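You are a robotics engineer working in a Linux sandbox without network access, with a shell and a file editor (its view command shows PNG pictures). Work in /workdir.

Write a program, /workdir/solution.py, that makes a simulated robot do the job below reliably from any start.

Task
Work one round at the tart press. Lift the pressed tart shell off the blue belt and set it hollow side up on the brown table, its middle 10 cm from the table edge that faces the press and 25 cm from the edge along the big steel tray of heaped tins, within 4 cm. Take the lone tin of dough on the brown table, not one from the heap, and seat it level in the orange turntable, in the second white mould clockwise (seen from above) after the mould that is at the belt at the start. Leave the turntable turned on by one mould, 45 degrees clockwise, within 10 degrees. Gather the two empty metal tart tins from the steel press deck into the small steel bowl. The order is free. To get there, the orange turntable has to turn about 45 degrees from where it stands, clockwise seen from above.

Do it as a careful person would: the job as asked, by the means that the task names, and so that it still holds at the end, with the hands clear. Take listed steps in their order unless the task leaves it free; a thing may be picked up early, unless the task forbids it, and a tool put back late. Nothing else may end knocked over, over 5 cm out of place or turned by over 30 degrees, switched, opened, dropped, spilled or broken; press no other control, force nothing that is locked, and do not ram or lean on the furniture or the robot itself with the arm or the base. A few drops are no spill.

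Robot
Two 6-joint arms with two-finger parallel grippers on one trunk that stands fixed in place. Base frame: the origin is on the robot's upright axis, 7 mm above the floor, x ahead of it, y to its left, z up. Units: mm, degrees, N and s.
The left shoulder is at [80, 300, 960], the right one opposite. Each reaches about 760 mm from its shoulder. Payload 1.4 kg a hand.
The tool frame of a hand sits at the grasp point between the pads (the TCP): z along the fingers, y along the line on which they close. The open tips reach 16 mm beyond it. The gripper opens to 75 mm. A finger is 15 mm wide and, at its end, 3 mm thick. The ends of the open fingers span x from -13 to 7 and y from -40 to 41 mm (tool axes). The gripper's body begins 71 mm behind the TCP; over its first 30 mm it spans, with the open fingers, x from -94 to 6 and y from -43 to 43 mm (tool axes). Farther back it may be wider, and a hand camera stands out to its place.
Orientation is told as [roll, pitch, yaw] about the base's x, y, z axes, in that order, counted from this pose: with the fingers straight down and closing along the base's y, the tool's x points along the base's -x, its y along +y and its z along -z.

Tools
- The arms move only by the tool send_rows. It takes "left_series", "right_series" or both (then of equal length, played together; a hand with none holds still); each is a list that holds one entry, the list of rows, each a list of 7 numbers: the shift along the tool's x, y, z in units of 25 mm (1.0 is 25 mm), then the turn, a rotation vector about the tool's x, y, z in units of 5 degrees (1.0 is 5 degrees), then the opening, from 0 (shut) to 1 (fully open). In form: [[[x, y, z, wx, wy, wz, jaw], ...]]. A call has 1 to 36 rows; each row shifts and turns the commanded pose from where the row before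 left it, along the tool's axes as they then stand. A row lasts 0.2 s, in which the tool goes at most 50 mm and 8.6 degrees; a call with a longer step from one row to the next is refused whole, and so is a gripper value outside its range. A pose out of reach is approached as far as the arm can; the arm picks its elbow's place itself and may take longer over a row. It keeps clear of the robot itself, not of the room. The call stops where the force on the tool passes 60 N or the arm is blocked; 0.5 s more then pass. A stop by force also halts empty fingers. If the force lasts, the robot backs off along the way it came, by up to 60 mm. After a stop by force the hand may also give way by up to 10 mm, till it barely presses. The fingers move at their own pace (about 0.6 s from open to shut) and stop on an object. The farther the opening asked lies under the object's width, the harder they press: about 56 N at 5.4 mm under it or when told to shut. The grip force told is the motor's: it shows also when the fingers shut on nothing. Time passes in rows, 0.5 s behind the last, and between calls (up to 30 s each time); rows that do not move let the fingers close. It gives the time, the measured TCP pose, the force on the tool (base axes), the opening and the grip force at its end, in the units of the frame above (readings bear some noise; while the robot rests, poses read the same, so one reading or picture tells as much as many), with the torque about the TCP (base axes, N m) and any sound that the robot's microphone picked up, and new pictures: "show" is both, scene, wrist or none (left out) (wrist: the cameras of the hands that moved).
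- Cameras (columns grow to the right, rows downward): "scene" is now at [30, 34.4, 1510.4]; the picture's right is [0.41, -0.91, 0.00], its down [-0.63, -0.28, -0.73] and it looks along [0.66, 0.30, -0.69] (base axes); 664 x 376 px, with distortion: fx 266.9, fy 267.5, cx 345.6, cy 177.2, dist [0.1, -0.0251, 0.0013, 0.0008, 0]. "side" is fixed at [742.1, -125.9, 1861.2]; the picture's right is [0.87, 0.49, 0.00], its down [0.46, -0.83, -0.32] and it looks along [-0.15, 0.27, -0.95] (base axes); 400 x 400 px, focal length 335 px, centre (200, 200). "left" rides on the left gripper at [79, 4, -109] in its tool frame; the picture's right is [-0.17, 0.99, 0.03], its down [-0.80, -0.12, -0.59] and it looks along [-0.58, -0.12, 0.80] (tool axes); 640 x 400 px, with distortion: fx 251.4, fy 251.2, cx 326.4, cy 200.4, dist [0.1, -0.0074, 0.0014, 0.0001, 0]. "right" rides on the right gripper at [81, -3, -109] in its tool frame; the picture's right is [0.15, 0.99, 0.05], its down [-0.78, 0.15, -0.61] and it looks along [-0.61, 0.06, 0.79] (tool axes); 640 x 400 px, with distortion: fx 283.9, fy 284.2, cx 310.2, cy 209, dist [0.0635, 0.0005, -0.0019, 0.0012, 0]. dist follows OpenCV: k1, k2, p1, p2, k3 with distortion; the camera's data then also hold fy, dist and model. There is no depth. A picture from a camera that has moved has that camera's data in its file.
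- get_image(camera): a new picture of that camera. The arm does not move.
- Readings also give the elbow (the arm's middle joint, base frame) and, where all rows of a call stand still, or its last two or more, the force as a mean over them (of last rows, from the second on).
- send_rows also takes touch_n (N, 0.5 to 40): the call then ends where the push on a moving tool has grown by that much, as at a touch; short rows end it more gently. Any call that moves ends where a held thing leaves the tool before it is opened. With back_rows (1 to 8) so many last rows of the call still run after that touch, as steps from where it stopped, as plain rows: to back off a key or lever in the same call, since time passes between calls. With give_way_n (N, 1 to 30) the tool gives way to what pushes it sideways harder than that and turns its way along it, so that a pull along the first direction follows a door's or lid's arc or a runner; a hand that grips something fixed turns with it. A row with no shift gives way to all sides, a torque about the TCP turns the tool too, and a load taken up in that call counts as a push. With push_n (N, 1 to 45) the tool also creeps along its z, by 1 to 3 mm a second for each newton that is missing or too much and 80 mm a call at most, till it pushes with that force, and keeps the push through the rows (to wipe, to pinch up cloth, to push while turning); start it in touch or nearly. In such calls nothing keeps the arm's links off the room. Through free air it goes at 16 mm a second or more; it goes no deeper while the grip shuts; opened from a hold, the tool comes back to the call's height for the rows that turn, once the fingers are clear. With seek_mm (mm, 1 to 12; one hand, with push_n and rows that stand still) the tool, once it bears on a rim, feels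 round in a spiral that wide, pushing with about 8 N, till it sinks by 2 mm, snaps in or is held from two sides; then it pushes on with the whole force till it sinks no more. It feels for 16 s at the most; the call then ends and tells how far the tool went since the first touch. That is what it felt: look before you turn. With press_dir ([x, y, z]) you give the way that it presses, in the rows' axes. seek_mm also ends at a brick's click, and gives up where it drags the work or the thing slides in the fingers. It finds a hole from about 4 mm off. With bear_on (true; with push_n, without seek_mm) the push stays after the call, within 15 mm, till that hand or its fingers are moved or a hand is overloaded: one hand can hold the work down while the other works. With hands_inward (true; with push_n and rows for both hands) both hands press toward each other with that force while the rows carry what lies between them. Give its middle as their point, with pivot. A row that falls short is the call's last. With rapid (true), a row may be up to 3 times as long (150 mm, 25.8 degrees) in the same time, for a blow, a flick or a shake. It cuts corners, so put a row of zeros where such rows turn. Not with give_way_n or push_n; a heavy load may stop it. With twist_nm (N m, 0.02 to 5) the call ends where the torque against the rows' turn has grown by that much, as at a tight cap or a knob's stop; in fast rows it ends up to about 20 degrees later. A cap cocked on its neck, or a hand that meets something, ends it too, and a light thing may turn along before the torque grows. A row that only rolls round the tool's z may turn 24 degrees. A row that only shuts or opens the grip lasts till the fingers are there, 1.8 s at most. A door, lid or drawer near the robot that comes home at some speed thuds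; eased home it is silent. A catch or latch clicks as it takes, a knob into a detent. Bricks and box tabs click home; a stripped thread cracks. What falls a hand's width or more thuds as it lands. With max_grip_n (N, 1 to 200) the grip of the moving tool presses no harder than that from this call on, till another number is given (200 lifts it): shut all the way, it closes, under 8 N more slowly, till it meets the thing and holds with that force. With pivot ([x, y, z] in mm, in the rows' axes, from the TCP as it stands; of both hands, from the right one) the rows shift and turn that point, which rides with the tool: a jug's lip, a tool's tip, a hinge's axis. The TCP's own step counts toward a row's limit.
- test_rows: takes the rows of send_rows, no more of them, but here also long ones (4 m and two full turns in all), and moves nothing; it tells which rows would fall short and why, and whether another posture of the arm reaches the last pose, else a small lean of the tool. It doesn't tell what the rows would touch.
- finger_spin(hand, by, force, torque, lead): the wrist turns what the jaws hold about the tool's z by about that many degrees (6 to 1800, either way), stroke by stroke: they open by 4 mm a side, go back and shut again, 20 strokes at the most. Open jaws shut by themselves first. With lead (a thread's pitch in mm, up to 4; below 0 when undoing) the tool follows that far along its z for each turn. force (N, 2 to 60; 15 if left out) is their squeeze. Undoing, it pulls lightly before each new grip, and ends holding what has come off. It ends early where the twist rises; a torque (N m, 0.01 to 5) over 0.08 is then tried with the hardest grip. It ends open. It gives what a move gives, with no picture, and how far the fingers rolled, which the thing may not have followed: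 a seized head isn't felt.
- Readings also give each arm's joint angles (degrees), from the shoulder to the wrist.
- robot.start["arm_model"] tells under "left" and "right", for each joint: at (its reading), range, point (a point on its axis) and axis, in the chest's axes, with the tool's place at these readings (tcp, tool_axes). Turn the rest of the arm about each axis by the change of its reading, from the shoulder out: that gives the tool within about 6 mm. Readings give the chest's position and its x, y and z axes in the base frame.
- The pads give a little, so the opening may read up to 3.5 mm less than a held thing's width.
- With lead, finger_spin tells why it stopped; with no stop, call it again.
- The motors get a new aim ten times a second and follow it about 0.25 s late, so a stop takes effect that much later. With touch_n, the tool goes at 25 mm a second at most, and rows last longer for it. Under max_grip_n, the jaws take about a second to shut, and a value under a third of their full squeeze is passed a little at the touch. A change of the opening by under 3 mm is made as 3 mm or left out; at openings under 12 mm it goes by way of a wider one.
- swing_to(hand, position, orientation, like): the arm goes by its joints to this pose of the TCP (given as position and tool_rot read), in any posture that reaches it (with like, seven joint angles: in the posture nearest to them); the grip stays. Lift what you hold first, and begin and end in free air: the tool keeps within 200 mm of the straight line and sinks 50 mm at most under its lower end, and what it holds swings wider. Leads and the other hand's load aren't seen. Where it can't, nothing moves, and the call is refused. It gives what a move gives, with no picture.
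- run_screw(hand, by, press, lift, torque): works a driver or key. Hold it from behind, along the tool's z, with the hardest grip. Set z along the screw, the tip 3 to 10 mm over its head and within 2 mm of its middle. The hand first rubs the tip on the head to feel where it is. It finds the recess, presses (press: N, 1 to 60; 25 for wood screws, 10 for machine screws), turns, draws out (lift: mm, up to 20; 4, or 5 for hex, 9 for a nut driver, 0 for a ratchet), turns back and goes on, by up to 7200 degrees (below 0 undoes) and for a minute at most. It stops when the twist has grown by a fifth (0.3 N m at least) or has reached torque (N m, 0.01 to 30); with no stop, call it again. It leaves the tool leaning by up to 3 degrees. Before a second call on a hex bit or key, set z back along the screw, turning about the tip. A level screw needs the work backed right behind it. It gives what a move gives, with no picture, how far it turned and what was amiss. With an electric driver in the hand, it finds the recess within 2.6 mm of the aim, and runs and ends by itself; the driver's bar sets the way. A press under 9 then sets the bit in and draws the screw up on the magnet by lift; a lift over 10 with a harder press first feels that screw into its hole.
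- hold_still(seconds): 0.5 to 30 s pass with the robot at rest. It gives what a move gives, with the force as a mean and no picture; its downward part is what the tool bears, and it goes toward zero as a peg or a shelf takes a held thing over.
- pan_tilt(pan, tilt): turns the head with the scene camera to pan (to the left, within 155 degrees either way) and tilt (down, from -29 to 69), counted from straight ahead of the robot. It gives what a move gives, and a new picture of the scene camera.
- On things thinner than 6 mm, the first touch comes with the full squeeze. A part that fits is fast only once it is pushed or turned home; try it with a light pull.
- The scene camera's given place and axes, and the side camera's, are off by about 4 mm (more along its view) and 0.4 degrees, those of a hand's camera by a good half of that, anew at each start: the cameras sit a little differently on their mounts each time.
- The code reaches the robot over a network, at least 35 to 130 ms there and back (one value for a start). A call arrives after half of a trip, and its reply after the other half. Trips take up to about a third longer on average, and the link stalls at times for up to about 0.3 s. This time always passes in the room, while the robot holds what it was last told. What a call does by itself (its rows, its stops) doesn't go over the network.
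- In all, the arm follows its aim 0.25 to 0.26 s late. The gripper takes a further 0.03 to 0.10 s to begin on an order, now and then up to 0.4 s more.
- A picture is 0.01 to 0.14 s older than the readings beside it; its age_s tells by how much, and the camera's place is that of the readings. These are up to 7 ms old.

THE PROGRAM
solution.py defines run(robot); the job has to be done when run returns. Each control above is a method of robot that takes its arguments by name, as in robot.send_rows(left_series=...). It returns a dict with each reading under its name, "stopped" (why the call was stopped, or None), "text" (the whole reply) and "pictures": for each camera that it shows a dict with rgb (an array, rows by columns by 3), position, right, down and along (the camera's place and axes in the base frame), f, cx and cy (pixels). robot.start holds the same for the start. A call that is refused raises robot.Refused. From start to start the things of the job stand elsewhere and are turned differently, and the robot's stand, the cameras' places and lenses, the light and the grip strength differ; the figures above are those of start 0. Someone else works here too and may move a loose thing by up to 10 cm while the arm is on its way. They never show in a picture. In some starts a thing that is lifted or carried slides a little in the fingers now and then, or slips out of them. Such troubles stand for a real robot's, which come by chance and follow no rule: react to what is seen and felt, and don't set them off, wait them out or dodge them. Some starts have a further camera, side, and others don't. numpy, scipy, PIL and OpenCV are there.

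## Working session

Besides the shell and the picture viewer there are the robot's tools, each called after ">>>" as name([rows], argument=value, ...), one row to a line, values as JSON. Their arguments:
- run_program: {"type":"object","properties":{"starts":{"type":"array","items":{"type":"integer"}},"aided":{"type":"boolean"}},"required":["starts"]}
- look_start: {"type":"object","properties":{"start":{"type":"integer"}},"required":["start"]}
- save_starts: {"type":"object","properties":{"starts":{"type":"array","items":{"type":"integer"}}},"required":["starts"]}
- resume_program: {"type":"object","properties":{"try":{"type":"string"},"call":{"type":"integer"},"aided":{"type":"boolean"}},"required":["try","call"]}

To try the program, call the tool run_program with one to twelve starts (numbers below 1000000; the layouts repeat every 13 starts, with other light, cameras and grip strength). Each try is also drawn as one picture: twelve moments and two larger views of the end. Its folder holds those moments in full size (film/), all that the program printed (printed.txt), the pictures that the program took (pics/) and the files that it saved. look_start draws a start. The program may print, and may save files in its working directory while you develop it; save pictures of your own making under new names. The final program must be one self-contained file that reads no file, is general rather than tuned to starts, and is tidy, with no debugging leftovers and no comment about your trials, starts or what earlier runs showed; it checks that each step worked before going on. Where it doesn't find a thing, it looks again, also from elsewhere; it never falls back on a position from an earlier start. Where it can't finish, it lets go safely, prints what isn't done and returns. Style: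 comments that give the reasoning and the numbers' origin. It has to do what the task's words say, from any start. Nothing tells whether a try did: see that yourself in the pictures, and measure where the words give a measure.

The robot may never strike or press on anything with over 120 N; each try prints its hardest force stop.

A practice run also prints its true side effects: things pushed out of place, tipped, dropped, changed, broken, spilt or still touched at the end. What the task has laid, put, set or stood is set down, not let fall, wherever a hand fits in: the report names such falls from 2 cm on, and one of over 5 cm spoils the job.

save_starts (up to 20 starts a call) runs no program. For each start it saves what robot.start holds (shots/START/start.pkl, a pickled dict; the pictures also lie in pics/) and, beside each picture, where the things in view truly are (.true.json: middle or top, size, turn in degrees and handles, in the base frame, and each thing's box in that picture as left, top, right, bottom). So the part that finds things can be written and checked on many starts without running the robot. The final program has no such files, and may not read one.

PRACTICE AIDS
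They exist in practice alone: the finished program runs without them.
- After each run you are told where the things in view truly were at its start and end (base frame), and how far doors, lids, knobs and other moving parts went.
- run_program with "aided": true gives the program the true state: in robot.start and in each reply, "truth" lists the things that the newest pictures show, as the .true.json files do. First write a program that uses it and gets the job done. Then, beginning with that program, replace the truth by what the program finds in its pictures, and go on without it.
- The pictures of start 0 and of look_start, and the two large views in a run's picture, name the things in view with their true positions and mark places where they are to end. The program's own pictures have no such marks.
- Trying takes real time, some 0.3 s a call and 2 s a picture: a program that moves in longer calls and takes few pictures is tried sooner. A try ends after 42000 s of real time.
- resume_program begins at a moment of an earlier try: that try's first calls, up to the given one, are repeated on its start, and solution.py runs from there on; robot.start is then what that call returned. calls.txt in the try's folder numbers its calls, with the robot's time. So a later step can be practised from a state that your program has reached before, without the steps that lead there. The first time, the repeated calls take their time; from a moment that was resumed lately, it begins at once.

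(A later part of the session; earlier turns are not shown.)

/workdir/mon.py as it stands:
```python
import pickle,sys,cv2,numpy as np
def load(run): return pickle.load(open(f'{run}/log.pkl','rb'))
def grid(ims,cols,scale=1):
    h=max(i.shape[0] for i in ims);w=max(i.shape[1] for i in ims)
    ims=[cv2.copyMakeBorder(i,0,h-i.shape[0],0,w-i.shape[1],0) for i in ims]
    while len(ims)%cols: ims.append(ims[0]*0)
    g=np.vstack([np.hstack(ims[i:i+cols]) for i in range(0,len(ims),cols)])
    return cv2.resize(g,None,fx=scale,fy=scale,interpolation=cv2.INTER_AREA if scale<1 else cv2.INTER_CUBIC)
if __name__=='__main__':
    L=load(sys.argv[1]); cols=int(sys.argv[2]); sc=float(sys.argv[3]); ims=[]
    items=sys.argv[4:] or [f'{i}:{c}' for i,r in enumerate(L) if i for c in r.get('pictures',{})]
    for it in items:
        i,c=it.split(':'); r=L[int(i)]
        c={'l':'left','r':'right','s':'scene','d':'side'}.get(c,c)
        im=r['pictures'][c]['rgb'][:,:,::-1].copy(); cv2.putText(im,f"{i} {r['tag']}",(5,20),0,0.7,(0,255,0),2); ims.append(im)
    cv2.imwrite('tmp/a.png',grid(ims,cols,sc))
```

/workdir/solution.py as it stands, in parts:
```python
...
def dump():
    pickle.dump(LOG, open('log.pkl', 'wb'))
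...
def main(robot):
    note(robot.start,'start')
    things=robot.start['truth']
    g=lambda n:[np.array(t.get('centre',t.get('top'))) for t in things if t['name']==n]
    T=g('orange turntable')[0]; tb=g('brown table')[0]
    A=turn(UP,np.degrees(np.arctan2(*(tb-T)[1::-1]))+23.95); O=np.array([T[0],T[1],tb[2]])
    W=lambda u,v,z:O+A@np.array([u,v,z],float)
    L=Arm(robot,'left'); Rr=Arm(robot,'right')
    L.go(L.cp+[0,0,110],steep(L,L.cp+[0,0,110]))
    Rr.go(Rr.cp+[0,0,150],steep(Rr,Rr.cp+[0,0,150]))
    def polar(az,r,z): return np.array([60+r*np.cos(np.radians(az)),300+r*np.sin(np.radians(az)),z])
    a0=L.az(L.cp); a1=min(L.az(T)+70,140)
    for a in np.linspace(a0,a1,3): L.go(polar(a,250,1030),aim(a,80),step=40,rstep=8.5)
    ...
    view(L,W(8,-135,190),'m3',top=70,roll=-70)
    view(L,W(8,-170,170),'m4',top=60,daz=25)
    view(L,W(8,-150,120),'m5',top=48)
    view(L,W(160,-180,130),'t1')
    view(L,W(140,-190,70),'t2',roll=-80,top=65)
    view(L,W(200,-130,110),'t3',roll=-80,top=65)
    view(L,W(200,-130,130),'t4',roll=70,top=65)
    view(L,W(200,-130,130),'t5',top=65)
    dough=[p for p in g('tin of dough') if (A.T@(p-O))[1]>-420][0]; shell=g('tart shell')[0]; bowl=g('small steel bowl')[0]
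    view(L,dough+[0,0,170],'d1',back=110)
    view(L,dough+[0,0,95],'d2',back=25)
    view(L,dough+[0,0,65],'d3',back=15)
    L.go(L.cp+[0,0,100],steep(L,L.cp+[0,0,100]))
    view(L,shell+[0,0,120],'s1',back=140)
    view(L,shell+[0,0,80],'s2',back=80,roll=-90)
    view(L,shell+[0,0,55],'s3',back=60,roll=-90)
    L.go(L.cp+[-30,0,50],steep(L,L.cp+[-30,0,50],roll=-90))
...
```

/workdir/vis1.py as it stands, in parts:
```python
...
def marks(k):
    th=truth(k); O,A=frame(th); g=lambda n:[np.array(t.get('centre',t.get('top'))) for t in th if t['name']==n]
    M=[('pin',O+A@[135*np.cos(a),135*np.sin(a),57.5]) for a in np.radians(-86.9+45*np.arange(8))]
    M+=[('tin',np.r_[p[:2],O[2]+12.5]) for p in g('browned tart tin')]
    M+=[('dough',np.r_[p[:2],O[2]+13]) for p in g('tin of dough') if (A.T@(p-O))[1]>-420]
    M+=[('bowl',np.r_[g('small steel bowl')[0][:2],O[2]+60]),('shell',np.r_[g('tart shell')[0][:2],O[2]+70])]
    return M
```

```bash
cd /workdir; mkdir -p src; cat > src/p1_base.py <<'E'
"""One round at the tart press.

The head camera maps the work place. The arms' readings are degrees off, so each
arm learns its own errors from the round things that its hand camera sees, and
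looks again from close by before every grip and every release.

Units are mm, degrees and N. A pose is a 4 x 4 matrix in the base frame.
"""
from dataclasses import dataclass
from itertools import product

import cv2
import numpy as np
from scipy.ndimage import gaussian_filter, map_coordinates
from scipy.optimize import least_squares
from scipy.spatial.transform import Rotation

X, Y, Z = np.eye(3)


class Trouble(Exception):
    """A step did not work out; the text tells what was seen or felt."""


# ---------------------------------------------------------------- geometry

def length(vectors):
    return np.linalg.norm(vectors, axis=-1)


def unit(vectors):
    return vectors / (length(vectors)[..., None] + 1e-12)


def dot(a, b):
    return np.sum(a * b, axis=-1)


def level(vectors):
    """The horizontal part."""
    return vectors * np.array([1.0, 1.0, 0.0])


def bearing(vectors):
    return np.degrees(np.arctan2(vectors[..., 1], vectors[..., 0]))


def angle_between(a, b):
    return np.degrees(np.arccos(np.clip(dot(unit(a), unit(b)), -1, 1)))


def wrap(degrees, period=360.0):
    return (degrees + period / 2) % period - period / 2


def turn(axis, degrees):
    """The rotation about a unit axis; an array of angles gives a stack of them."""
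    angle = np.radians(degrees)[..., None, None]
    cross = np.cross(np.eye(3), axis)
    return np.eye(3) + np.sin(angle) * cross + (1 - np.cos(angle)) * (cross @ cross)


def facing(normal):
    """The least rotation that takes z to the normal."""
    return turn(unit(np.cross(Z, normal) + 1e-9 * X), angle_between(Z, normal))


def pose(position, rotation=np.eye(3)):
    position = np.asarray(position, float)
    matrix = np.zeros(np.broadcast_shapes(position.shape[:-1], rotation.shape[:-2]) + (4, 4))
    matrix[..., :3, :3], matrix[..., :3, 3], matrix[..., 3, 3] = rotation, position, 1
    return matrix


def shifted(frame, shift):
    return pose(frame[..., :3, 3] + shift, frame[..., :3, :3])


def out_of(frame, points):
    """Points given in a frame (or in each of a stack of frames), in its parent's axes."""
    origin = frame[..., None, :3, 3] if frame.ndim > 2 else frame[:3, 3]
    return np.asarray(points, float) @ np.swapaxes(frame[..., :3, :3], -1, -2) + origin


def into(frame, points):
    return (points - frame[:3, 3]) @ frame[:3, :3]


def circle(radius, count):
    return turn(Z, np.arange(count) * 360 / count) @ (radius * X)


FINGERS_DOWN = np.diag([-1.0, 1.0, -1.0])


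def aim(azimuth, pitch, roll=0.0):
    """Tool axes with the fingers toward the azimuth, pitch below level; roll 0 has level jaws."""
    return turn(Z, azimuth) @ turn(Y, pitch - 90.0) @ FINGERS_DOWN @ turn(Z, roll)


def choices(*ranges):
    """All combinations of the ranges, as one array for each range."""
    return np.array(list(product(*ranges)), float).T

E
cat > src/p2_vision.py <<'E'

# ---------------------------------------------------------------- pictures

@dataclass(frozen=True)
class Kind:
    """A kind of round thing, and how its rim shows in a picture."""
    name: str
    radius: float    # of the line that shows, measured in calibrated hand pictures
    height: float    # of that line over what the thing stands on
    channel: str
    mark: str


PIN = Kind("ejector pin", 13.95, 0.0, "grey", "dark line")
TIN = Kind("empty tin", 33.2, 12.5, "grey", "bright line")
DOUGH = Kind("tin of dough", 33.8, 13.0, "blue", "bright line")
BOWL = Kind("bowl", 49.5, 60.5, "blue", "bright line")
SHELL = Kind("tart shell", 35.2, 13.5, "pastry", "outline")


@dataclass
class Sighting:
    centre: np.ndarray
    normal: np.ndarray
    score: float


class Picture:
    """A picture with its camera's pose and lens."""

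    def __init__(self, data, place=None):
        self.place = given_place(data) if place is None else place
        self.eye = self.place[:3, 3]
        self.focal = np.array([data["f"], data.get("fy", data["f"])])
        self.middle = np.array([data["cx"], data["cy"]])
        self.distortion = data.get("dist", np.zeros(5))
        # Logarithms make edges and hues independent of the exposure; the 12
        # grey levels added keep the grain in dark parts from counting.
        smooth = gaussian_filter(np.asarray(data["rgb"], np.float32), (0.6, 0.6, 0))
        red, green, blue = np.moveaxis(np.log(smooth + 12), -1, 0)
        self.channels = {"grey": (red + green + blue) / 3, "blue": blue,
                         "redness": red - green, "yellowness": green - blue,
                         "pastry": np.clip(green - blue, 0.1, 0.55)}
        self.hidden = np.zeros(red.shape, np.uint8)

    def pixels(self, points):
        x, y, depth = np.moveaxis(into(self.place, points), -1, 0)
        x, y = x / np.maximum(depth, 1e-3), y / np.maximum(depth, 1e-3)
        k1, k2, p1, p2, k3 = self.distortion
        r2 = np.minimum(x * x + y * y, 3)    # the polynomial folds back outside the picture
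        gain = 1 + r2 * (k1 + r2 * (k2 + r2 * k3)) + 2 * np.clip(p1 * y + p2 * x, -0.1, 0.1)
        return np.stack([x * gain + p2 * r2, y * gain + p1 * r2], -1) * self.focal + self.middle

    def values(self, channel, pixels):
        return map_coordinates(self.channels[channel], [pixels[..., 1], pixels[..., 0]],
                               order=1, mode="nearest")

    def colour(self, channel, points):
        return self.values(channel, self.pixels(points))

    def shows(self, points):
        pixels = self.pixels(points)
        inner = np.clip(pixels, 3, np.array(self.hidden.shape[::-1]) - 4)
        column, row = np.moveaxis(np.round(inner).astype(int), -1, 0)
        return (pixels == inner).all(-1) & (self.hidden[row, column] == 0)

    def hide(self, corners):
        """Leave out what lies behind a convex body."""
        outline = np.clip(self.pixels(corners), -5000, 5000).astype(np.int32)
        cv2.fillConvexPoly(self.hidden, cv2.convexHull(outline), 1)

    def snap(self, pixels, normals, reach, channel, mark):
        """Slide each pixel along its normal to the strongest mark; gives places and strengths."""
        tries = pixels[:, None] + normals[:, None] * np.arange(-reach, reach + 0.1, 0.25)[:, None]

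        def at(offset):
            return self.values(channel, tries + offset * normals[:, None])

        if mark == "outline":
            strength = at(-0.7) - at(0.7)
        else:
            strength = (2 * at(0) - at(-1.5) - at(1.5)) * (1 if mark == "bright line" else -1)
        return tries[np.arange(len(pixels)), strength.argmax(1)], strength.max(1)

    def rings(self, kind, near, reach, normal=Z, scales=(1.0,), count=1):
        """The best places for the kind's rim within reach of a point, in the plane through it.

        The picture is laid onto that plane, where a rim is a circle. Its score is
        1 when edges run along it all round, and 0 on plain or random ground. A
        circle that is too large or too small lies nearer to the camera or farther.
        """
        step = kind.radius / 28
        grid = plane_grid(reach + 1.35 * kind.radius, step)
        points = out_of(pose(near, facing(normal)), grid)
        flat = self.colour(kind.channel, points)
        seen = cv2.erode(self.shows(points).astype(np.uint8), np.ones((3, 3)))
        slope = gaussian_filter(flat, 1, order=(0, 1)) + 1j * gaussian_filter(flat, 1, order=(1, 0))
        # Squaring drops the edges' sign; slopes under 1.5 % a step are mostly grain.
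        edges = seen * slope ** 2 / (np.abs(slope) ** 2 + 0.015 ** 2)
        spokes = plane_grid(40, 1) @ [1, 1j, 0]
        scores = []
        for scale in scales:
            band = np.exp(-((np.abs(spokes) - 28 * scale) / 1.5) ** 2 / 2)
            kernel = band / band.sum() * np.exp(2j * np.angle(spokes))
            scores.append(cv2.filter2D(edges.real, -1, kernel.real)
                          + cv2.filter2D(edges.imag, -1, kernel.imag))
        scores = np.array(scores) * (length(grid) <= reach)
        found = []
        for _ in range(count):
            size, row, column = np.unravel_index(scores.argmax(), scores.shape)
            centre = self.eye + (points[row, column] - self.eye) / scales[size]
            found.append(Sighting(centre, normal, scores.max()))
            scores = scores * (length(grid - grid[row, column]) > kind.radius)
        return found

    def refine(self, kind, rough, lean=3.0):
        """Fit a rim's place and lean to its line; the score is the share of the rim found."""
        rim = circle(kind.radius, 72)

        def frame(fit):
            return pose(fit[:3], facing(rough.normal) @ turn(X, fit[3]) @ turn(Y, fit[4]))

        def misses(fit):
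            return dot(self.pixels(out_of(frame(fit), rim)) - marks, normals)

        fit = np.r_[rough.centre, 0, 0]
        for reach in (5, 3, 2):
            points = out_of(frame(fit), rim)
            pixels = self.pixels(points)
            normals = unit((np.roll(pixels, -1, 0) - np.roll(pixels, 1, 0))[:, ::-1] * [1, -1])
            normals *= np.sign(np.sum(normals * (pixels - pixels.mean(0))))
            marks, strength = self.snap(pixels, normals, reach, kind.channel, kind.mark)
            used = self.shows(points) & (strength > 0.04)
            if used.sum() < 12:
                return Sighting(rough.centre, rough.normal, 0.0)
            fit = least_squares(lambda f: np.r_[misses(f)[used] / 0.7, 3 * f[3:] / lean],
                                fit, loss="soft_l1").x
        return Sighting(fit[:3], frame(fit)[:3, 2], np.mean(used & (np.abs(misses(fit)) < 1.5)))

    def find(self, kind, near, reach, normal=Z, lean=3.0):
        """The kind's rim near a point in a hand's picture, or None; its size gives its distance."""
        for rough in self.rings(kind, near, reach, normal, np.arange(0.8, 1.22, 0.05), count=3):
            # Rims in full view score 0.7 to 0.9, chance circles up to about 0.45.
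            if rough.score > 0.5:
                fine = self.refine(kind, rough, lean)
                if fine.score > 0.55 and self.coloured_like(kind, fine):
                    return fine
        return None

    def coloured_like(self, kind, sighting):
        """Whether the inside of a rim is pastry where it should be, and only there."""
        disc = np.concatenate([circle(share * kind.radius, 16) for share in (0.2, 0.4, 0.6)])
        points = out_of(pose(sighting.centre, facing(sighting.normal)), disc)
        pastry = np.median(self.colour("yellowness", points)) > 0.35
        return pastry == (kind in (DOUGH, SHELL))


def given_place(data):
    axes = np.array([data["right"], data["down"], data["along"]]).T
    return pose(data["position"], Rotation.from_matrix(axes).as_matrix())


def plane_grid(half, step):
    """A square of points in the plane z = 0, rows along y."""
    ticks = step * np.arange(-int(half / step), int(half / step) + 1)
    x, y = np.meshgrid(ticks, ticks)
    return np.stack([x, y, 0 * x], -1).astype(float)

E
cat > src/p3_arm.py <<'E'

# ---------------------------------------------------------------- the arms

OPEN = 75.0
TIP = np.array([-2.0, 0.0, 16.0])    # midway between the finger ends, in the tool frame


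class Chain:
    """An arm's kinematics as the readings have them.

    The angles used here are: azimuth, shoulder from upright, elbow from straight,
    wrist pitch from straight, wrist swing to the left, and roll.
    """
    # The arm model's ranges in these angles, less 3 degrees. The elbow stays bent,
    # since rows fall short at the least error when the arm is straight.
    LOW = np.array([-145.0, -85.0, 12.0, -71.0, -85.0, -115.0])
    HIGH = np.array([145.0, 115.0, 158.0, 98.0, 85.0, 115.0])

    def __init__(self, model, chest):
        point, axis = np.array(model["point"]) + chest, np.array(model["axis"])
        wrist = point[5] + axis[5] * dot(point[6] - point[5], axis[5])
        self.base = np.array([point[0, 0], point[0, 1], point[1, 2]])
        self.links = length(np.diff([self.base, point[1], point[3], point[4], wrist], axis=0))
        self.tool = np.array(model["tool_axes"]) @ (np.array(model["tcp"]) + chest - wrist)

    def forward(self, joints):
        angles = np.moveaxis(joints, -1, 0)
        axes = turn(Z, angles[0])
        place = self.base + self.links[0] * axes[..., 0]
        for link in (1, 2, 3):
            axes = axes @ turn(Y, angles[link])
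            place = place + self.links[link] * axes[..., 2]
        axes = axes @ turn(X, -angles[4]) @ turn(Z, angles[5])
        return pose(place + axes @ self.tool, axes)

    def inverse(self, tool):
        """The angles for a pose, elbow up; out of reach the elbow comes out straight."""
        neck, upper, fore, knuckle = self.links
        fingers, back = tool[..., :3, 2], tool[..., :3, 0]
        wrist = tool[..., :3, 3] - tool[..., :3, :3] @ self.tool - self.base
        ahead = unit(level(wrist))
        swing = np.arcsin(np.clip(dot(fingers, np.cross(Z, ahead)), -1, 1))
        pitch = np.arctan2(dot(fingers, ahead), fingers[..., 2]) % (2 * np.pi)
        far = dot(wrist, ahead) - neck - knuckle * np.sin(pitch)
        high = wrist[..., 2] - knuckle * np.cos(pitch)
        elbow = np.arccos(np.clip((far ** 2 + high ** 2 - upper ** 2 - fore ** 2)
                                  / (2 * upper * fore), -1, 1))
        shoulder = np.arctan2(far, high) - np.arctan2(fore * np.sin(elbow),
                                                      upper + fore * np.cos(elbow))
        unrolled = ahead * np.cos(pitch)[..., None] - Z * np.sin(pitch)[..., None]
        roll = np.arctan2(dot(np.cross(unrolled, back), fingers), dot(unrolled, back))
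        angles = [np.radians(bearing(wrist)), shoulder, elbow, pitch - shoulder - elbow, swing, roll]
        return np.degrees(np.stack(angles, -1))


class Calibration:
    """Where a hand truly is for given readings, fitted to all that its camera has seen.

    The unknowns are an offset and a gain for each joint, the wrist's droop under
    the gripper's weight, and a shift that also takes up the head camera's error.
    """
    # Their spreads follow from the stated 2 to 6 degrees at the hand.
    SPREAD = np.r_[1.0, 1.5, 1.5, 2.5, 2.5, 3.0, [0.015] * 6, 1.0, 6.0, 6.0, 6.0]
    USUAL = np.r_[np.zeros(12), 1.0, np.zeros(3)]
    MID_POSTURE = np.array([0.0, 45.0, 50.0, 60.0, 0.0, 0.0])

    def __init__(self, chain):
        self.chain = chain
        self.errors = self.USUAL.copy()
        self.sightings = []

    def deflection(self, joints, errors):
        angles = errors[:6] + errors[6:12] * (joints - self.MID_POSTURE)
        angles[..., 3] += errors[12] * np.sin(np.radians(joints[..., 1:4].sum(-1)))
        return angles

    def tool(self, joints, errors=None):
        errors = self.errors if errors is None else errors
        return shifted(self.chain.forward(joints + self.deflection(joints, errors)), errors[13:])

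    def joints(self, tool):
        true = self.chain.inverse(shifted(tool, -self.errors[13:]))
        joints = true
        for _ in range(3):
            joints = true - self.deflection(joints, self.errors)
        return joints

    def add(self, joints, eye, seen, known, doubt):
        """Note that a point, known in the room to a horizontal doubt, was seen in the tool frame."""
        distance = length(seen - eye)
        ray = self.tool(joints)[:3, :3] @ unit(seen - eye)
        # A rim's direction is good to a pixel and the play in the joints, its distance to 2 %.
        spread = ((1 + distance / 400) ** 2 * np.eye(3) + (0.02 * distance) ** 2 * np.outer(ray, ray)
                  + doubt ** 2 * np.diag([1, 1, 0]))
        values, vectors = np.linalg.eigh(spread)
        self.sightings.append((joints, np.r_[seen, 1], known, vectors / np.sqrt(values) @ vectors.T))

    def fit(self):
        joints, seen, known, weights = map(np.array, zip(*self.sightings))

        def misses(errors):
            miss = np.einsum("nij,nj->ni", self.tool(joints, errors), seen)[:, :3] - known
            return np.r_[np.einsum("nij,nj->ni", weights, miss).ravel(),
                         (errors - self.USUAL) / self.SPREAD]

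        self.errors = least_squares(misses, self.errors, x_scale=self.SPREAD,
                                    loss="soft_l1", f_scale=1.5).x


def finger_corners(opening, side):
    """A finger's wedge in the tool frame, as the pictures show it: four corners at each of three levels."""
    sections = ((16, -7, 4, 3), (-12, -26, 7, 7), (-65, -94, 7, 28))    # z, x from, x to, thickness
    return np.array([[(x, side * (opening / 2 + y), z) for x in (low, high) for y in (0, thick)]
                     for z, low, high, thick in sections], float)


class Arm:
    """One arm, commanded in true poses."""
    # Friction lets each joint rest about this far short of its command (from the readings).
    FRICTION = np.array([0.25, 0.6, 0.5, 0.35, 0.35, 0.3])

    def __init__(self, robot, side):
        self.robot, self.side = robot, side
        start = robot.start
        self.chain = Chain(start["arm_model"][side], np.array(start["chest position"]))
        self.calibration = Calibration(self.chain)
        self.read(start)
        camera = start["pictures"][side]
        self.given_mount = np.linalg.inv(self.reading) @ given_place(camera)
        self.mount = self.given_mount
        self.finger_pictures = []
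        self.command = self.joints
        self.heading = np.zeros(6)    # the way each joint last went
        self.command_known = False
        self.opening = min(self.width, OPEN)
        self.load = None              # the thing in the fingers
        self.hold = None              # its rim's pose in the tool frame

    # What the arm knows

    def read(self, reply):
        angles = Rotation.from_euler("xyz", reply[self.side + "_tool_rot"], degrees=True)
        self.reading = pose(reply[self.side + "_position"], angles.as_matrix() @ FINGERS_DOWN)
        self.joints = self.chain.inverse(self.reading)
        self.width = reply[self.side + "_grip_width"]
        self.reply = reply

    @property
    def tool(self):
        return self.calibration.tool(self.joints)

    def azimuth(self, points):
        return bearing(points - self.chain.base)

    def reaches(self, tools, spare=4.0):
        """Whether the joints have that many degrees to spare; the elbow keeps twice as many."""
        joints = self.calibration.joints(tools)
        return ((joints > Chain.LOW + spare * np.array([1, 1, 2, 1, 1, 1]))
                & (joints < Chain.HIGH - spare)).all(-1)

    def outline(self, opening):
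        """Points over the fingers, the gripper's body and the camera, in the tool frame."""
        parts = []
        for side in (1, -1):
            end, neck, root = finger_corners(opening, side)
            parts += [*np.linspace(end, neck, 8), *np.linspace(neck, root, 12)[1:]]
        parts.append(choices((-94, -44, 6), (-50, 0, 50), (-71, -100)).T)
        parts += [circle(40, 8) + [-44, 0, z] for z in (-130, -170)]
        # The camera is a cube of some 26 mm behind its lens.
        parts.append(out_of(self.mount, choices((-13, 13), (-13, 13), (-24, 2)).T))
        return np.concatenate(parts)

    # Looking

    def look(self):
        data = self.robot.get_image(camera=self.side)["pictures"][self.side]
        if self.width > OPEN - 1 and len(self.finger_pictures) < 5:
            self.finger_pictures.append(Picture(data, self.given_mount))
            self.fit_mount()
        self.joints = self.chain.inverse(given_place(data) @ np.linalg.inv(self.given_mount))
        tool = self.tool
        picture = Picture(data, tool @ self.mount)
        for side in (1, -1):
            picture.hide(out_of(tool, finger_corners(self.width, side).reshape(-1, 3)))
        picture.hide(out_of(tool, choices((-95, 9), (-70, 70), (-110, -64)).T))
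        picture.hidden = cv2.dilate(picture.hidden, np.ones((7, 7)))
        return picture

    def fit_mount(self):
        """Find the camera's place on the hand, given only to 2 or 3 mm, from the open fingers' outline."""
        # The outline of a finger from its root round the tip, from the pad's plane;
        # it is the mean over many cameras, whose own errors cancel.
        corners = np.array([[6, 19.2, -42], [6, 6.9, -12.5], [6, 2.7, 11],
                            [0, 0, 18], [-14, 0, 8.1], [-26, 0, -10.2]]) + Y * OPEN / 2
        lens = self.finger_pictures[0]
        points, inward = [], []
        for side, first in product((1, -1), (0, 1, 3, 4)):
            ends = corners[first:first + 2] * [1, side, 1]
            along = side * unit(np.diff(lens.pixels(ends), axis=0)[0])
            points += list(np.linspace(*ends, 10)[1:-1])
            inward += [along[::-1] * [1, -1]] * 8
        points, inward = np.array(points), np.array(inward)
        shifts = plane_grid(6, 0.5).reshape(-1, 3) @ self.given_mount[:3, :3].T
        pixels = lens.pixels(points - shifts[:, None])
        contrast = sum(np.clip(picture.values("grey", pixels - 1.5 * inward)
                               - picture.values("grey", pixels + 1.5 * inward), -0.3, 0.3)
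                       for picture in self.finger_pictures)
        shift = shifts[contrast.sum(1).argmax()]
        for reach in (3, 2):
            marks, strength = map(np.array, zip(*[
                picture.snap(lens.pixels(points - shift), inward, reach, "grey", "outline")
                for picture in self.finger_pictures]))
            shift = least_squares(
                lambda s: np.r_[2 * dot(lens.pixels(points - s) - marks, inward)[strength > 0.06], s],
                shift, loss="soft_l1").x
        self.mount = shifted(self.given_mount, shift)

    # Moving

    def send(self, rows, **options):
        """Play rows of shift and turn; a stop or a row that falls short is trouble."""
        rows = [[*map(float, row), self.opening / OPEN] for row in rows]
        for first in range(0, len(rows), 36):
            reply = self.robot.send_rows(**{self.side + "_series": [rows[first:first + 36]]}, **options)
            self.read(reply)
            if reply["stopped"] or "out of reach" in reply["text"]:
                self.command, self.command_known = self.joints, False
                raise Trouble(f"the {self.side} arm stopped: {reply['stopped'] or 'out of reach'}")

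    def anchor(self):
        """Rows are relative, and a stop leaves the command unknown; a swing on the spot sets it anew."""
        if not self.command_known:
            here, reply = self.joints, self.reply
            self.read(self.robot.swing_to(hand=self.side, position=reply[self.side + "_position"],
                                          orientation=reply[self.side + "_tool_rot"],
                                          like=reply[self.side + "_joint angles"]))
            self.command, self.command_known = here, True

    def follow(self, postures, speed):
        """Go through postures at a speed in mm/s.

        The rows are laid out by the joints, so all lie within reach, and they
        start and end slowly, so that the soft arm does not swing past its aim.
        """
        corners = np.vstack([self.command, np.clip(postures, Chain.LOW, Chain.HIGH)])
        way = np.concatenate([np.linspace(a, b, 20) for a, b in zip(corners, corners[1:])])
        steps = self.rows_along(way)
        rows_needed = np.maximum(25 * length(steps[:, :3]) / (0.2 * speed), 5 * length(steps[:, 3:]) / 8)
        progress = np.r_[0, np.cumsum(rows_needed)]
        pace = np.r_[0.5, np.ones(int(progress[-1])), 0.6, 0.25]
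        stops = np.r_[0, np.cumsum(pace)] / pace.sum() * progress[-1]
        path = np.stack([np.interp(stops, progress, angles) for angles in way.T], -1)
        last = corners[-1] - corners[-2]
        self.heading = np.where(np.abs(last) > 0.02, np.sign(last), self.heading)
        self.command = corners[-1]
        self.send(self.rows_along(path))

    def rows_along(self, postures):
        tools = self.chain.forward(postures)
        steps = np.linalg.inv(tools[:-1]) @ tools[1:]
        return np.c_[steps[:, :3, 3] / 25, Rotation.from_matrix(steps[:, :3, :3]).as_rotvec(degrees=True) / 5]

    def slide(self, tool, speed=60.0):
        """Go to a pose along a straight line."""
        start = self.tool
        spin = Rotation.from_matrix(start[:3, :3].T @ tool[:3, :3]).as_rotvec()
        shares = np.linspace(0, 1, 9)[1:, None]
        line = self.calibration.joints(pose(start[:3, 3] + shares * (tool - start)[:3, 3],
                                            start[:3, :3] @ Rotation.from_rotvec(shares * spin).as_matrix()))
        # A joint that has to move is led by most of its friction; the others keep their command.
        moves = np.diff(np.vstack([self.joints, line]), axis=0)
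        moving = np.abs(moves).sum(0) > self.FRICTION
        self.follow(line + np.where(moving, 0.6 * self.FRICTION * np.sign(moves),
                                    self.command - self.joints), speed)

    def settle(self, tool, tolerance=1.2):
        """Nudge the command until the fingertips have got to the pose, in free air."""
        goal = self.calibration.joints(tool)
        for _ in range(7):
            if length(out_of(self.tool, TIP) - out_of(tool, TIP)) < tolerance:
                break
            miss = np.where(np.abs(goal - self.joints) > 0.1 * self.FRICTION, goal - self.joints, 0)
            # A joint that turns back first has to cross its band of friction.
            command = self.command + miss + self.FRICTION * np.sign(miss) * (miss * self.heading < 0)
            self.follow([np.clip(command, goal - 2.5, goal + 2.5)], 40.0)

    def set_jaws(self, opening, force=None):
        """Open or shut the fingers, and wait for them: a limited grip takes over a second."""
        self.opening = opening
        if force is None:
            self.send(np.zeros((3, 6)))
        else:
            self.send(np.zeros((8, 6)), max_grip_n=force)

E
cat > src/dev.py <<'E'

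# ======================= DEV HARNESS (not part of the final program)
import pickle as _pickle, traceback as _tb, builtins as _b
np.set_printoptions(precision=1, suppress=True, linewidth=200)
_LOG=[]; _TXT=[]
def D(*a):
    _TXT.append(f"[{len(_LOG)-1}] "+" ".join(f"{x:.2f}" if isinstance(x,(float,np.floating)) else str(x) for x in a))
class _Proxy:
    def __init__(s,r): s._r=r; s.start=r.start; s.Refused=r.Refused; _LOG.append(dict(r.start,tag='start'))
    def __getattr__(s,n):
        f=getattr(s._r,n)
        def g(**k):
            tag='/'.join(fr.name for fr in _tb.extract_stack()[:-1] if fr.name not in('run','_run','<module>','_run_code','_run_module_as_main','send','follow','<lambda>','w'))
            try: r=f(**k)
            except Exception as e: D('REFUSED',n,e); _LOG.append(dict(tag='refused')); raise
            _LOG.append(dict(r,tag=tag[-40:],call=n,args=k))
            extra=[l for l in r.get('text','').split('\n') if l and not l.startswith(('left_','right_','chest','head','time','left joints','right joints'))]
            if extra and n!='get_image': D('   TEXT',tag[-40:],extra)
            return r
        return g
_run=run
def run(robot):
    try: _run(_Proxy(robot))
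    finally:
        for r in _LOG:
            if 'pictures' in r: r['pictures']={c:dict(p,rgb=None,png=cv2.imencode('.png',np.asarray(p['rgb'])[:,:,::-1])[1]) for c,p in r['pictures'].items()}
        _pickle.dump(_LOG,open('log.pkl','wb')); open('dbg.txt','w').write('\n'.join(_TXT)+'\n')
E
python3 - <<'E'
s=open('/workdir/mon.py').read()
s=s.replace("def load(run): return pickle.load(open(f'{run}/log.pkl','rb'))","""def load(run):
    L=pickle.load(open(f'{run}/log.pkl','rb'))
    for r in L:
        for p in r.get('pictures',{}).values():
            if p.get('png') is not None: p['rgb']=np.ascontiguousarray(cv2.imdecode(p['png'],1)[:,:,::-1])
    return L""")
s=s.replace("i,c=it.split(':'); r=L[int(i)]","i,c=(it+':').split(':')[:2]; r=L[int(i)]; c=c or list(r['pictures'])[0]")
open('/workdir/mon.py','w').write(s)
E
cat > e3.py <<'E'

def run(robot):
    things=robot.start['truth']
    g=lambda n,th=None:[np.array(t.get('centre',t.get('top'))) for t in (th or things) if t['name']==n]
    T=g('orange turntable')[0]; tb=g('brown table')[0]
    room=pose([T[0],T[1],tb[2]],turn(Z,bearing(tb-T)+23.95)); W=lambda *p:out_of(room,p); top=tb[2]
    def tru(name,near):
        c=[t for t in _LOG[-1].get('truth',[]) if t['name']==name]
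        if not c: return None
        t=min(c,key=lambda t:length(np.array(t['centre'])-near)); return (np.array(t['centre']),t.get('tilt'),t.get('yaw'),t.get('now'))
    A=Arm(robot,'left'); A.opening=OPEN
    def steep(p,roll=0,hi=80):
        for pitch in range(hi,10,-1):
            t=pose(p,aim(A.azimuth(p),pitch,roll))
            if A.reaches(t): return t
    def go(t): A.follow([A.calibration.joints(t)],200)
    go(steep(A.tool[:3,3]+90*Z)); p=A.reading[:3,3]; A.anchor(); D('anchor',A.reading[:3,3]-p)
    pins=out_of(room@pose(57.5*Z,turn(Z,-86.9)),circle(135,8))
    def learn(marks,reach):
        pic=A.look(); tool=A.tool; out=[]
        for kind,P,doubt in marks:
            if not pic.shows(P) or unit(pic.eye-P)[2]<.2 or length(pic.eye-P)>24*kind.radius: out.append(None); continue
            s=pic.find(kind,P,reach)
            if s: D(' seen',kind.name,s.centre-P,s.score,'lean',angle_between(s.normal,Z)); A.calibration.add(A.joints,A.mount[:3,3],into(tool,s.centre),P,doubt)
            else: D(' missed',kind.name)
            out.append(s and into(tool,s.centre))
        A.calibration.fit()
        return [None if o is None else out_of(A.tool,o) for o in out]
    PM=[(PIN,p,1) for p in pins]
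    for v,roll,hi in ((-135,0,80),(-135,70,70),(-135,-70,70),(-170,0,55)):
        go(steep(W(8,v,180),roll,hi)); learn(PM,40)
    D('cal',A.calibration.errors,A.mount[:3,3]-A.given_mount[:3,3])
    def pinch(c,slope,roll,depth=11,r=32.5):
        R=aim(A.azimuth(c),slope,roll); rim=c-r*unit(level(R[:,2]))
        return pose(rim-R@(TIP-depth*Z),R)
    def settle(t,tol=1.2):
        n=len(_LOG); e0=out_of(A.tool,TIP)-out_of(t,TIP); A.settle(t,tol); D('settle',e0,len(_LOG)-n,out_of(A.tool,TIP)-out_of(t,TIP))
    def held(kind,t,c,name):
        hold=np.linalg.inv(t)@pose(c); pic=A.look(); e=A.tool@hold
        s=pic.find(kind,e[:3,3],20,e[:3,2],10)
        D('held',A.width,s and (into(A.tool,s.centre),A.tool[:3,:3].T@s.normal*100,s.score),'exp',hold[:3,3],hold[:3,2]*100,'true',tru(name,e[:3,3]),e[:3,3])
    # tin
    c=level(g('browned tart tin')[0])+Z*(top+12.5)
    go(shifted(pinch(c,55,90),110*Z)); go(shifted(pinch(c,55,90),45*Z)); A.set_jaws(26)
    c,=learn([(TIN,c,3)],40); t=pinch(c,55,90)
    A.slide(shifted(t,-22*t[:3,2]+3*Z)); settle(shifted(t,-22*t[:3,2]+3*Z)); c,=learn([(TIN,c,3)],20); t=pinch(c,55,90,6)
    A.slide(t,40); settle(t,2); A.look(); A.set_jaws(0,15); A.look(); D('tin grip',A.width,tru('browned tart tin',c))
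    A.slide(shifted(t,50*Z)); held(TIN,t,c,'browned tart tin')
    b=level(g('small steel bowl')[0])+Z*(top+60.5)
    go(shifted(t,110*Z)); go(pinch(b+50*Z,55,90)); b2,=learn([(BOWL,b,3)],40); b=b if b2 is None else b2
    held(TIN,t,c,'browned tart tin')
    t=pinch(b+20*Z,60,90); A.slide(t); settle(t); t=pinch(b-22*Z,62,90); A.slide(t,40); D('err',A.tool[:3,3]-t[:3,3]); A.look(); D(tru('browned tart tin',b),tru('small steel bowl',b))
    A.set_jaws(14); A.look(); D(tru('browned tart tin',b)); A.slide(shifted(t,-50*t[:3,2])); go(pinch(b+70*Z,55,90)); A.look(); D(tru('browned tart tin',b),tru('small steel bowl',b))
    # dough
    c=[level(p)+Z*(top+13) for p in g('tin of dough') if into(room,p)[1]>-420][0]
    A.opening=OPEN
    def across(c,pitch,depth=7):
        R=aim(A.azimuth(c),pitch); return pose(c+R[:,2]*depth/np.sin(np.radians(pitch))-R@TIP,R)
    pitch=next(p for p in range(75,30,-1) if A.reaches(across(c+20*Z,p))); D('pitch',pitch)
    go(steep(c+110*Z-40*unit(level(c-A.chain.base)))); go(steep(across(c+55*Z,pitch)[:3,3])); c,=learn([(DOUGH,c,3)],40)
    for i in range(3):
        t=across(c+20*Z,pitch)
        if i==0: A.slide(t)
        settle(t); s=A.look().find(DOUGH,c,15); D('dough',s and (s.centre-c,into(A.tool,s.centre),s.score))
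        if s: c=s.centre
        if s and abs(into(A.tool,s.centre)[1])<.8: break
    t=across(c,pitch); A.slide(t,30); settle(t,1.5); A.look(); D(tru('tin of dough',c)); A.set_jaws(0,10); D('dough grip',A.width)
    A.slide(shifted(t,-60*t[:3,2])); held(DOUGH,t,c,'tin of dough')
    m=pins[0]+13*Z
    go(steep(W(300,-260,130),0,pitch)); go(across(m+70*Z,pitch)); held(DOUGH,t,c,'tin of dough'); learn(PM,20)
    t=across(m+22*Z,pitch); A.slide(t); settle(t); learn(PM,20); t=across(m+7*Z,pitch); A.slide(t,25); D('err',A.tool[:3,3]-t[:3,3]); A.look(); D(tru('tin of dough',m),m)
    A.set_jaws(OPEN); A.slide(shifted(t,40*Z)); go(steep(m+70*Z)); s=A.look().find(DOUGH,m,20); D('seated',tru('tin of dough',m),s and (s.centre-m,angle_between(s.normal,Z)))
    # turntable
    def notch(a,z):
        p=out_of(room,turn(Z,a)@(172*X)+z*Z); R=aim(A.azimuth(p),60); return pose(p-R@TIP,R)
    A.opening=0; go(notch(-64.4,100)); settle(notch(-64.4,100)); A.slide(notch(-64.4,52),40); settle(notch(-64.4,52),2)
    for a0,a1 in ((-64.4,-75),(-75,-90),(-90,-103),(-103,-114.5)):
        A.follow([A.calibration.joints(notch(a,52)) for a in np.linspace(a0,a1,6)[1:]],30); F=A.reply['left_wrist_force']; A.look(); D('turn',a1,A.tool[:3,3]-notch(a1,52)[:3,3],F,tru('orange turntable',T))
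    A.slide(notch(-110,54),30); A.slide(notch(-110,130)); A.look(); D(tru('orange turntable',T))
    # shell
    c=level(g('tart shell')[0])+Z*(top+71); A.opening=24
    slope=next(p for p in range(50,20,-1) if A.reaches(pinch(c,p,90))); D('slope',slope)
    t=pinch(c,slope,90); go(steep(W(200,-200,170),90,55)); go(shifted(t,-50*t[:3,2]+15*Z)); c,=learn([(SHELL,c,3)],40); t=pinch(c,slope,90)
    A.slide(shifted(t,-22*t[:3,2]+3*Z)); settle(shifted(t,-22*t[:3,2]+3*Z)); c,=learn([(SHELL,c,3)],20); t=pinch(c,slope,90,7,33.5)
    A.slide(t,30); settle(t,2); A.look(); D(tru('tart shell',c)); A.set_jaws(0,4); A.look(); D('shell grip',A.width,A.reply['left_grasp_force'],tru('tart shell',c))
    A.slide(shifted(t,30*Z-25*t[:3,2])); held(SHELL,t,c,'tart shell')
    goal=W(469,-190,13.5); go(pinch(goal+100*Z,slope,90)); t2=pinch(goal+20*Z,slope+5,90,7,33.5); A.slide(t2); settle(t2); held(SHELL,t,c,'tart shell')
    t=pinch(goal+2*Z,slope+5,90,7,33.5); A.slide(t,25); D('err',A.tool[:3,3]-t[:3,3]); A.look(); D(tru('tart shell',goal)); A.set_jaws(16); A.slide(shifted(t,-50*t[:3,2]),40); A.look(); D(tru('tart shell',goal),goal)
E
cat src/p1_base.py src/p2_vision.py src/p3_arm.py e3.py src/dev.py > solution.py; python3 -c "import solution"
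```

```text
(no output)
```

>>> run_program(starts=[0], aided=true)

```text
start 0: the program crashed; ended at 24 s after 14 calls; force stops 0; side effects: none; picture: runs/004_start0/film.png
truly, at the start (base frame, mm): tart shell middle [767.0, 242.0, 859.0], turned -144.0 degrees; brown table top [718.0, -60.0, 793.0], turned -138.0 degrees; tin of dough middle [645.0, 74.0, 801.0], turned -23.0 degrees; front mould top [428.0, 435.0, 851.0], turned -138.0 degrees; orange turntable middle [523.0, 531.0, 834.0], turned to -0.0 degrees (shut 0.0, open 360.0); browned tart tin middle [484.0, 299.0, 800.0], turned 138.0 degrees; small steel bowl middle [590.0, -85.0, 824.0], turned -45.0 degrees; browned tart tin middle [600.0, 309.0, 800.0], turned -139.0 degrees; tin of dough middle [430.0, -332.0, 849.0], turned -56.0 degrees; tin of dough middle [381.0, -267.0, 841.0], turned -106.0 degrees; tin of dough middle [396.0, -274.0, 816.0], turned 4.0 degrees; tin of dough middle [358.0, -328.0, 826.0], turned 87.0 degrees; tin of dough middle [437.0, -345.0, 835.0], turned 85.0 degrees; tin of dough middle [439.0, -317.0, 820.0], turned 151.0 degrees; tin of dough middle [367.0, -318.0, 806.0], turned -145.0 degrees; tin of dough middle [441.0, -320.0, 806.0], turned -128.0 degrees
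truly, at the end (base frame, mm): tart shell middle [767.0, 242.0, 859.0], turned -144.0 degrees; brown table top [718.0, -60.0, 793.0], turned -138.0 degrees; tin of dough middle [645.0, 74.0, 801.0], turned -23.0 degrees; orange turntable middle [523.0, 531.0, 834.0], turned to -0.0 degrees (shut 0.0, open 360.0); browned tart tin middle [484.0, 299.0, 800.0], turned 138.0 degrees; small steel bowl middle [590.0, -85.0, 824.0], turned -45.0 degrees; browned tart tin middle [600.0, 309.0, 800.0], turned -139.0 degrees; tin of dough middle [430.0, -332.0, 849.0], turned -56.0 degrees; tin of dough middle [381.0, -267.0, 841.0], turned -106.0 degrees; tin of dough middle [396.0, -274.0, 816.0], turned 4.0 degrees; tin of dough middle [358.0, -328.0, 826.0], turned 87.0 degrees; tin of dough middle [437.0, -345.0, 835.0], turned 85.0 degrees; tin of dough middle [439.0, -317.0, 820.0], turned 151.0 degrees; dough crumb middle [460.0, 377.0, 833.0], turned -138.0 degrees; tin of dough middle [367.0, -318.0, 806.0], turned -145.0 degrees; tin of dough middle [441.0, -320.0, 806.0], turned -128.0 degrees
truly, parts that move: orange turntable turns from 0 (shut) to 360 (open) degrees: -0 at the start, -0 to -0 on the way, -0 at the end
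Traceback (most recent call last):
  File "solution.py", line 677, in run
    try: _run(_Proxy(robot))
         ~~~~^^^^^^^^^^^^^^^
  File "solution.py", line 611, in run
    c,=learn([(TIN,c,3)],40); t=pinch(c,55,90)
                                ~~~~~^^^^^^^^^
  File "solution.py", line 600, in pinch
    R=aim(A.azimuth(c),slope,roll); rim=c-r*unit(level(R[:,2]))
          ~~~~~~~~~^^^
  File "solution.py", line 425, in azimuth
    return bearing(points - self.chain.base)
                   ~~~~~~~^~~~~~~~~~~~~~~~~
TypeError: unsupported operand type(s) for -: 'NoneType' and 'float'
```

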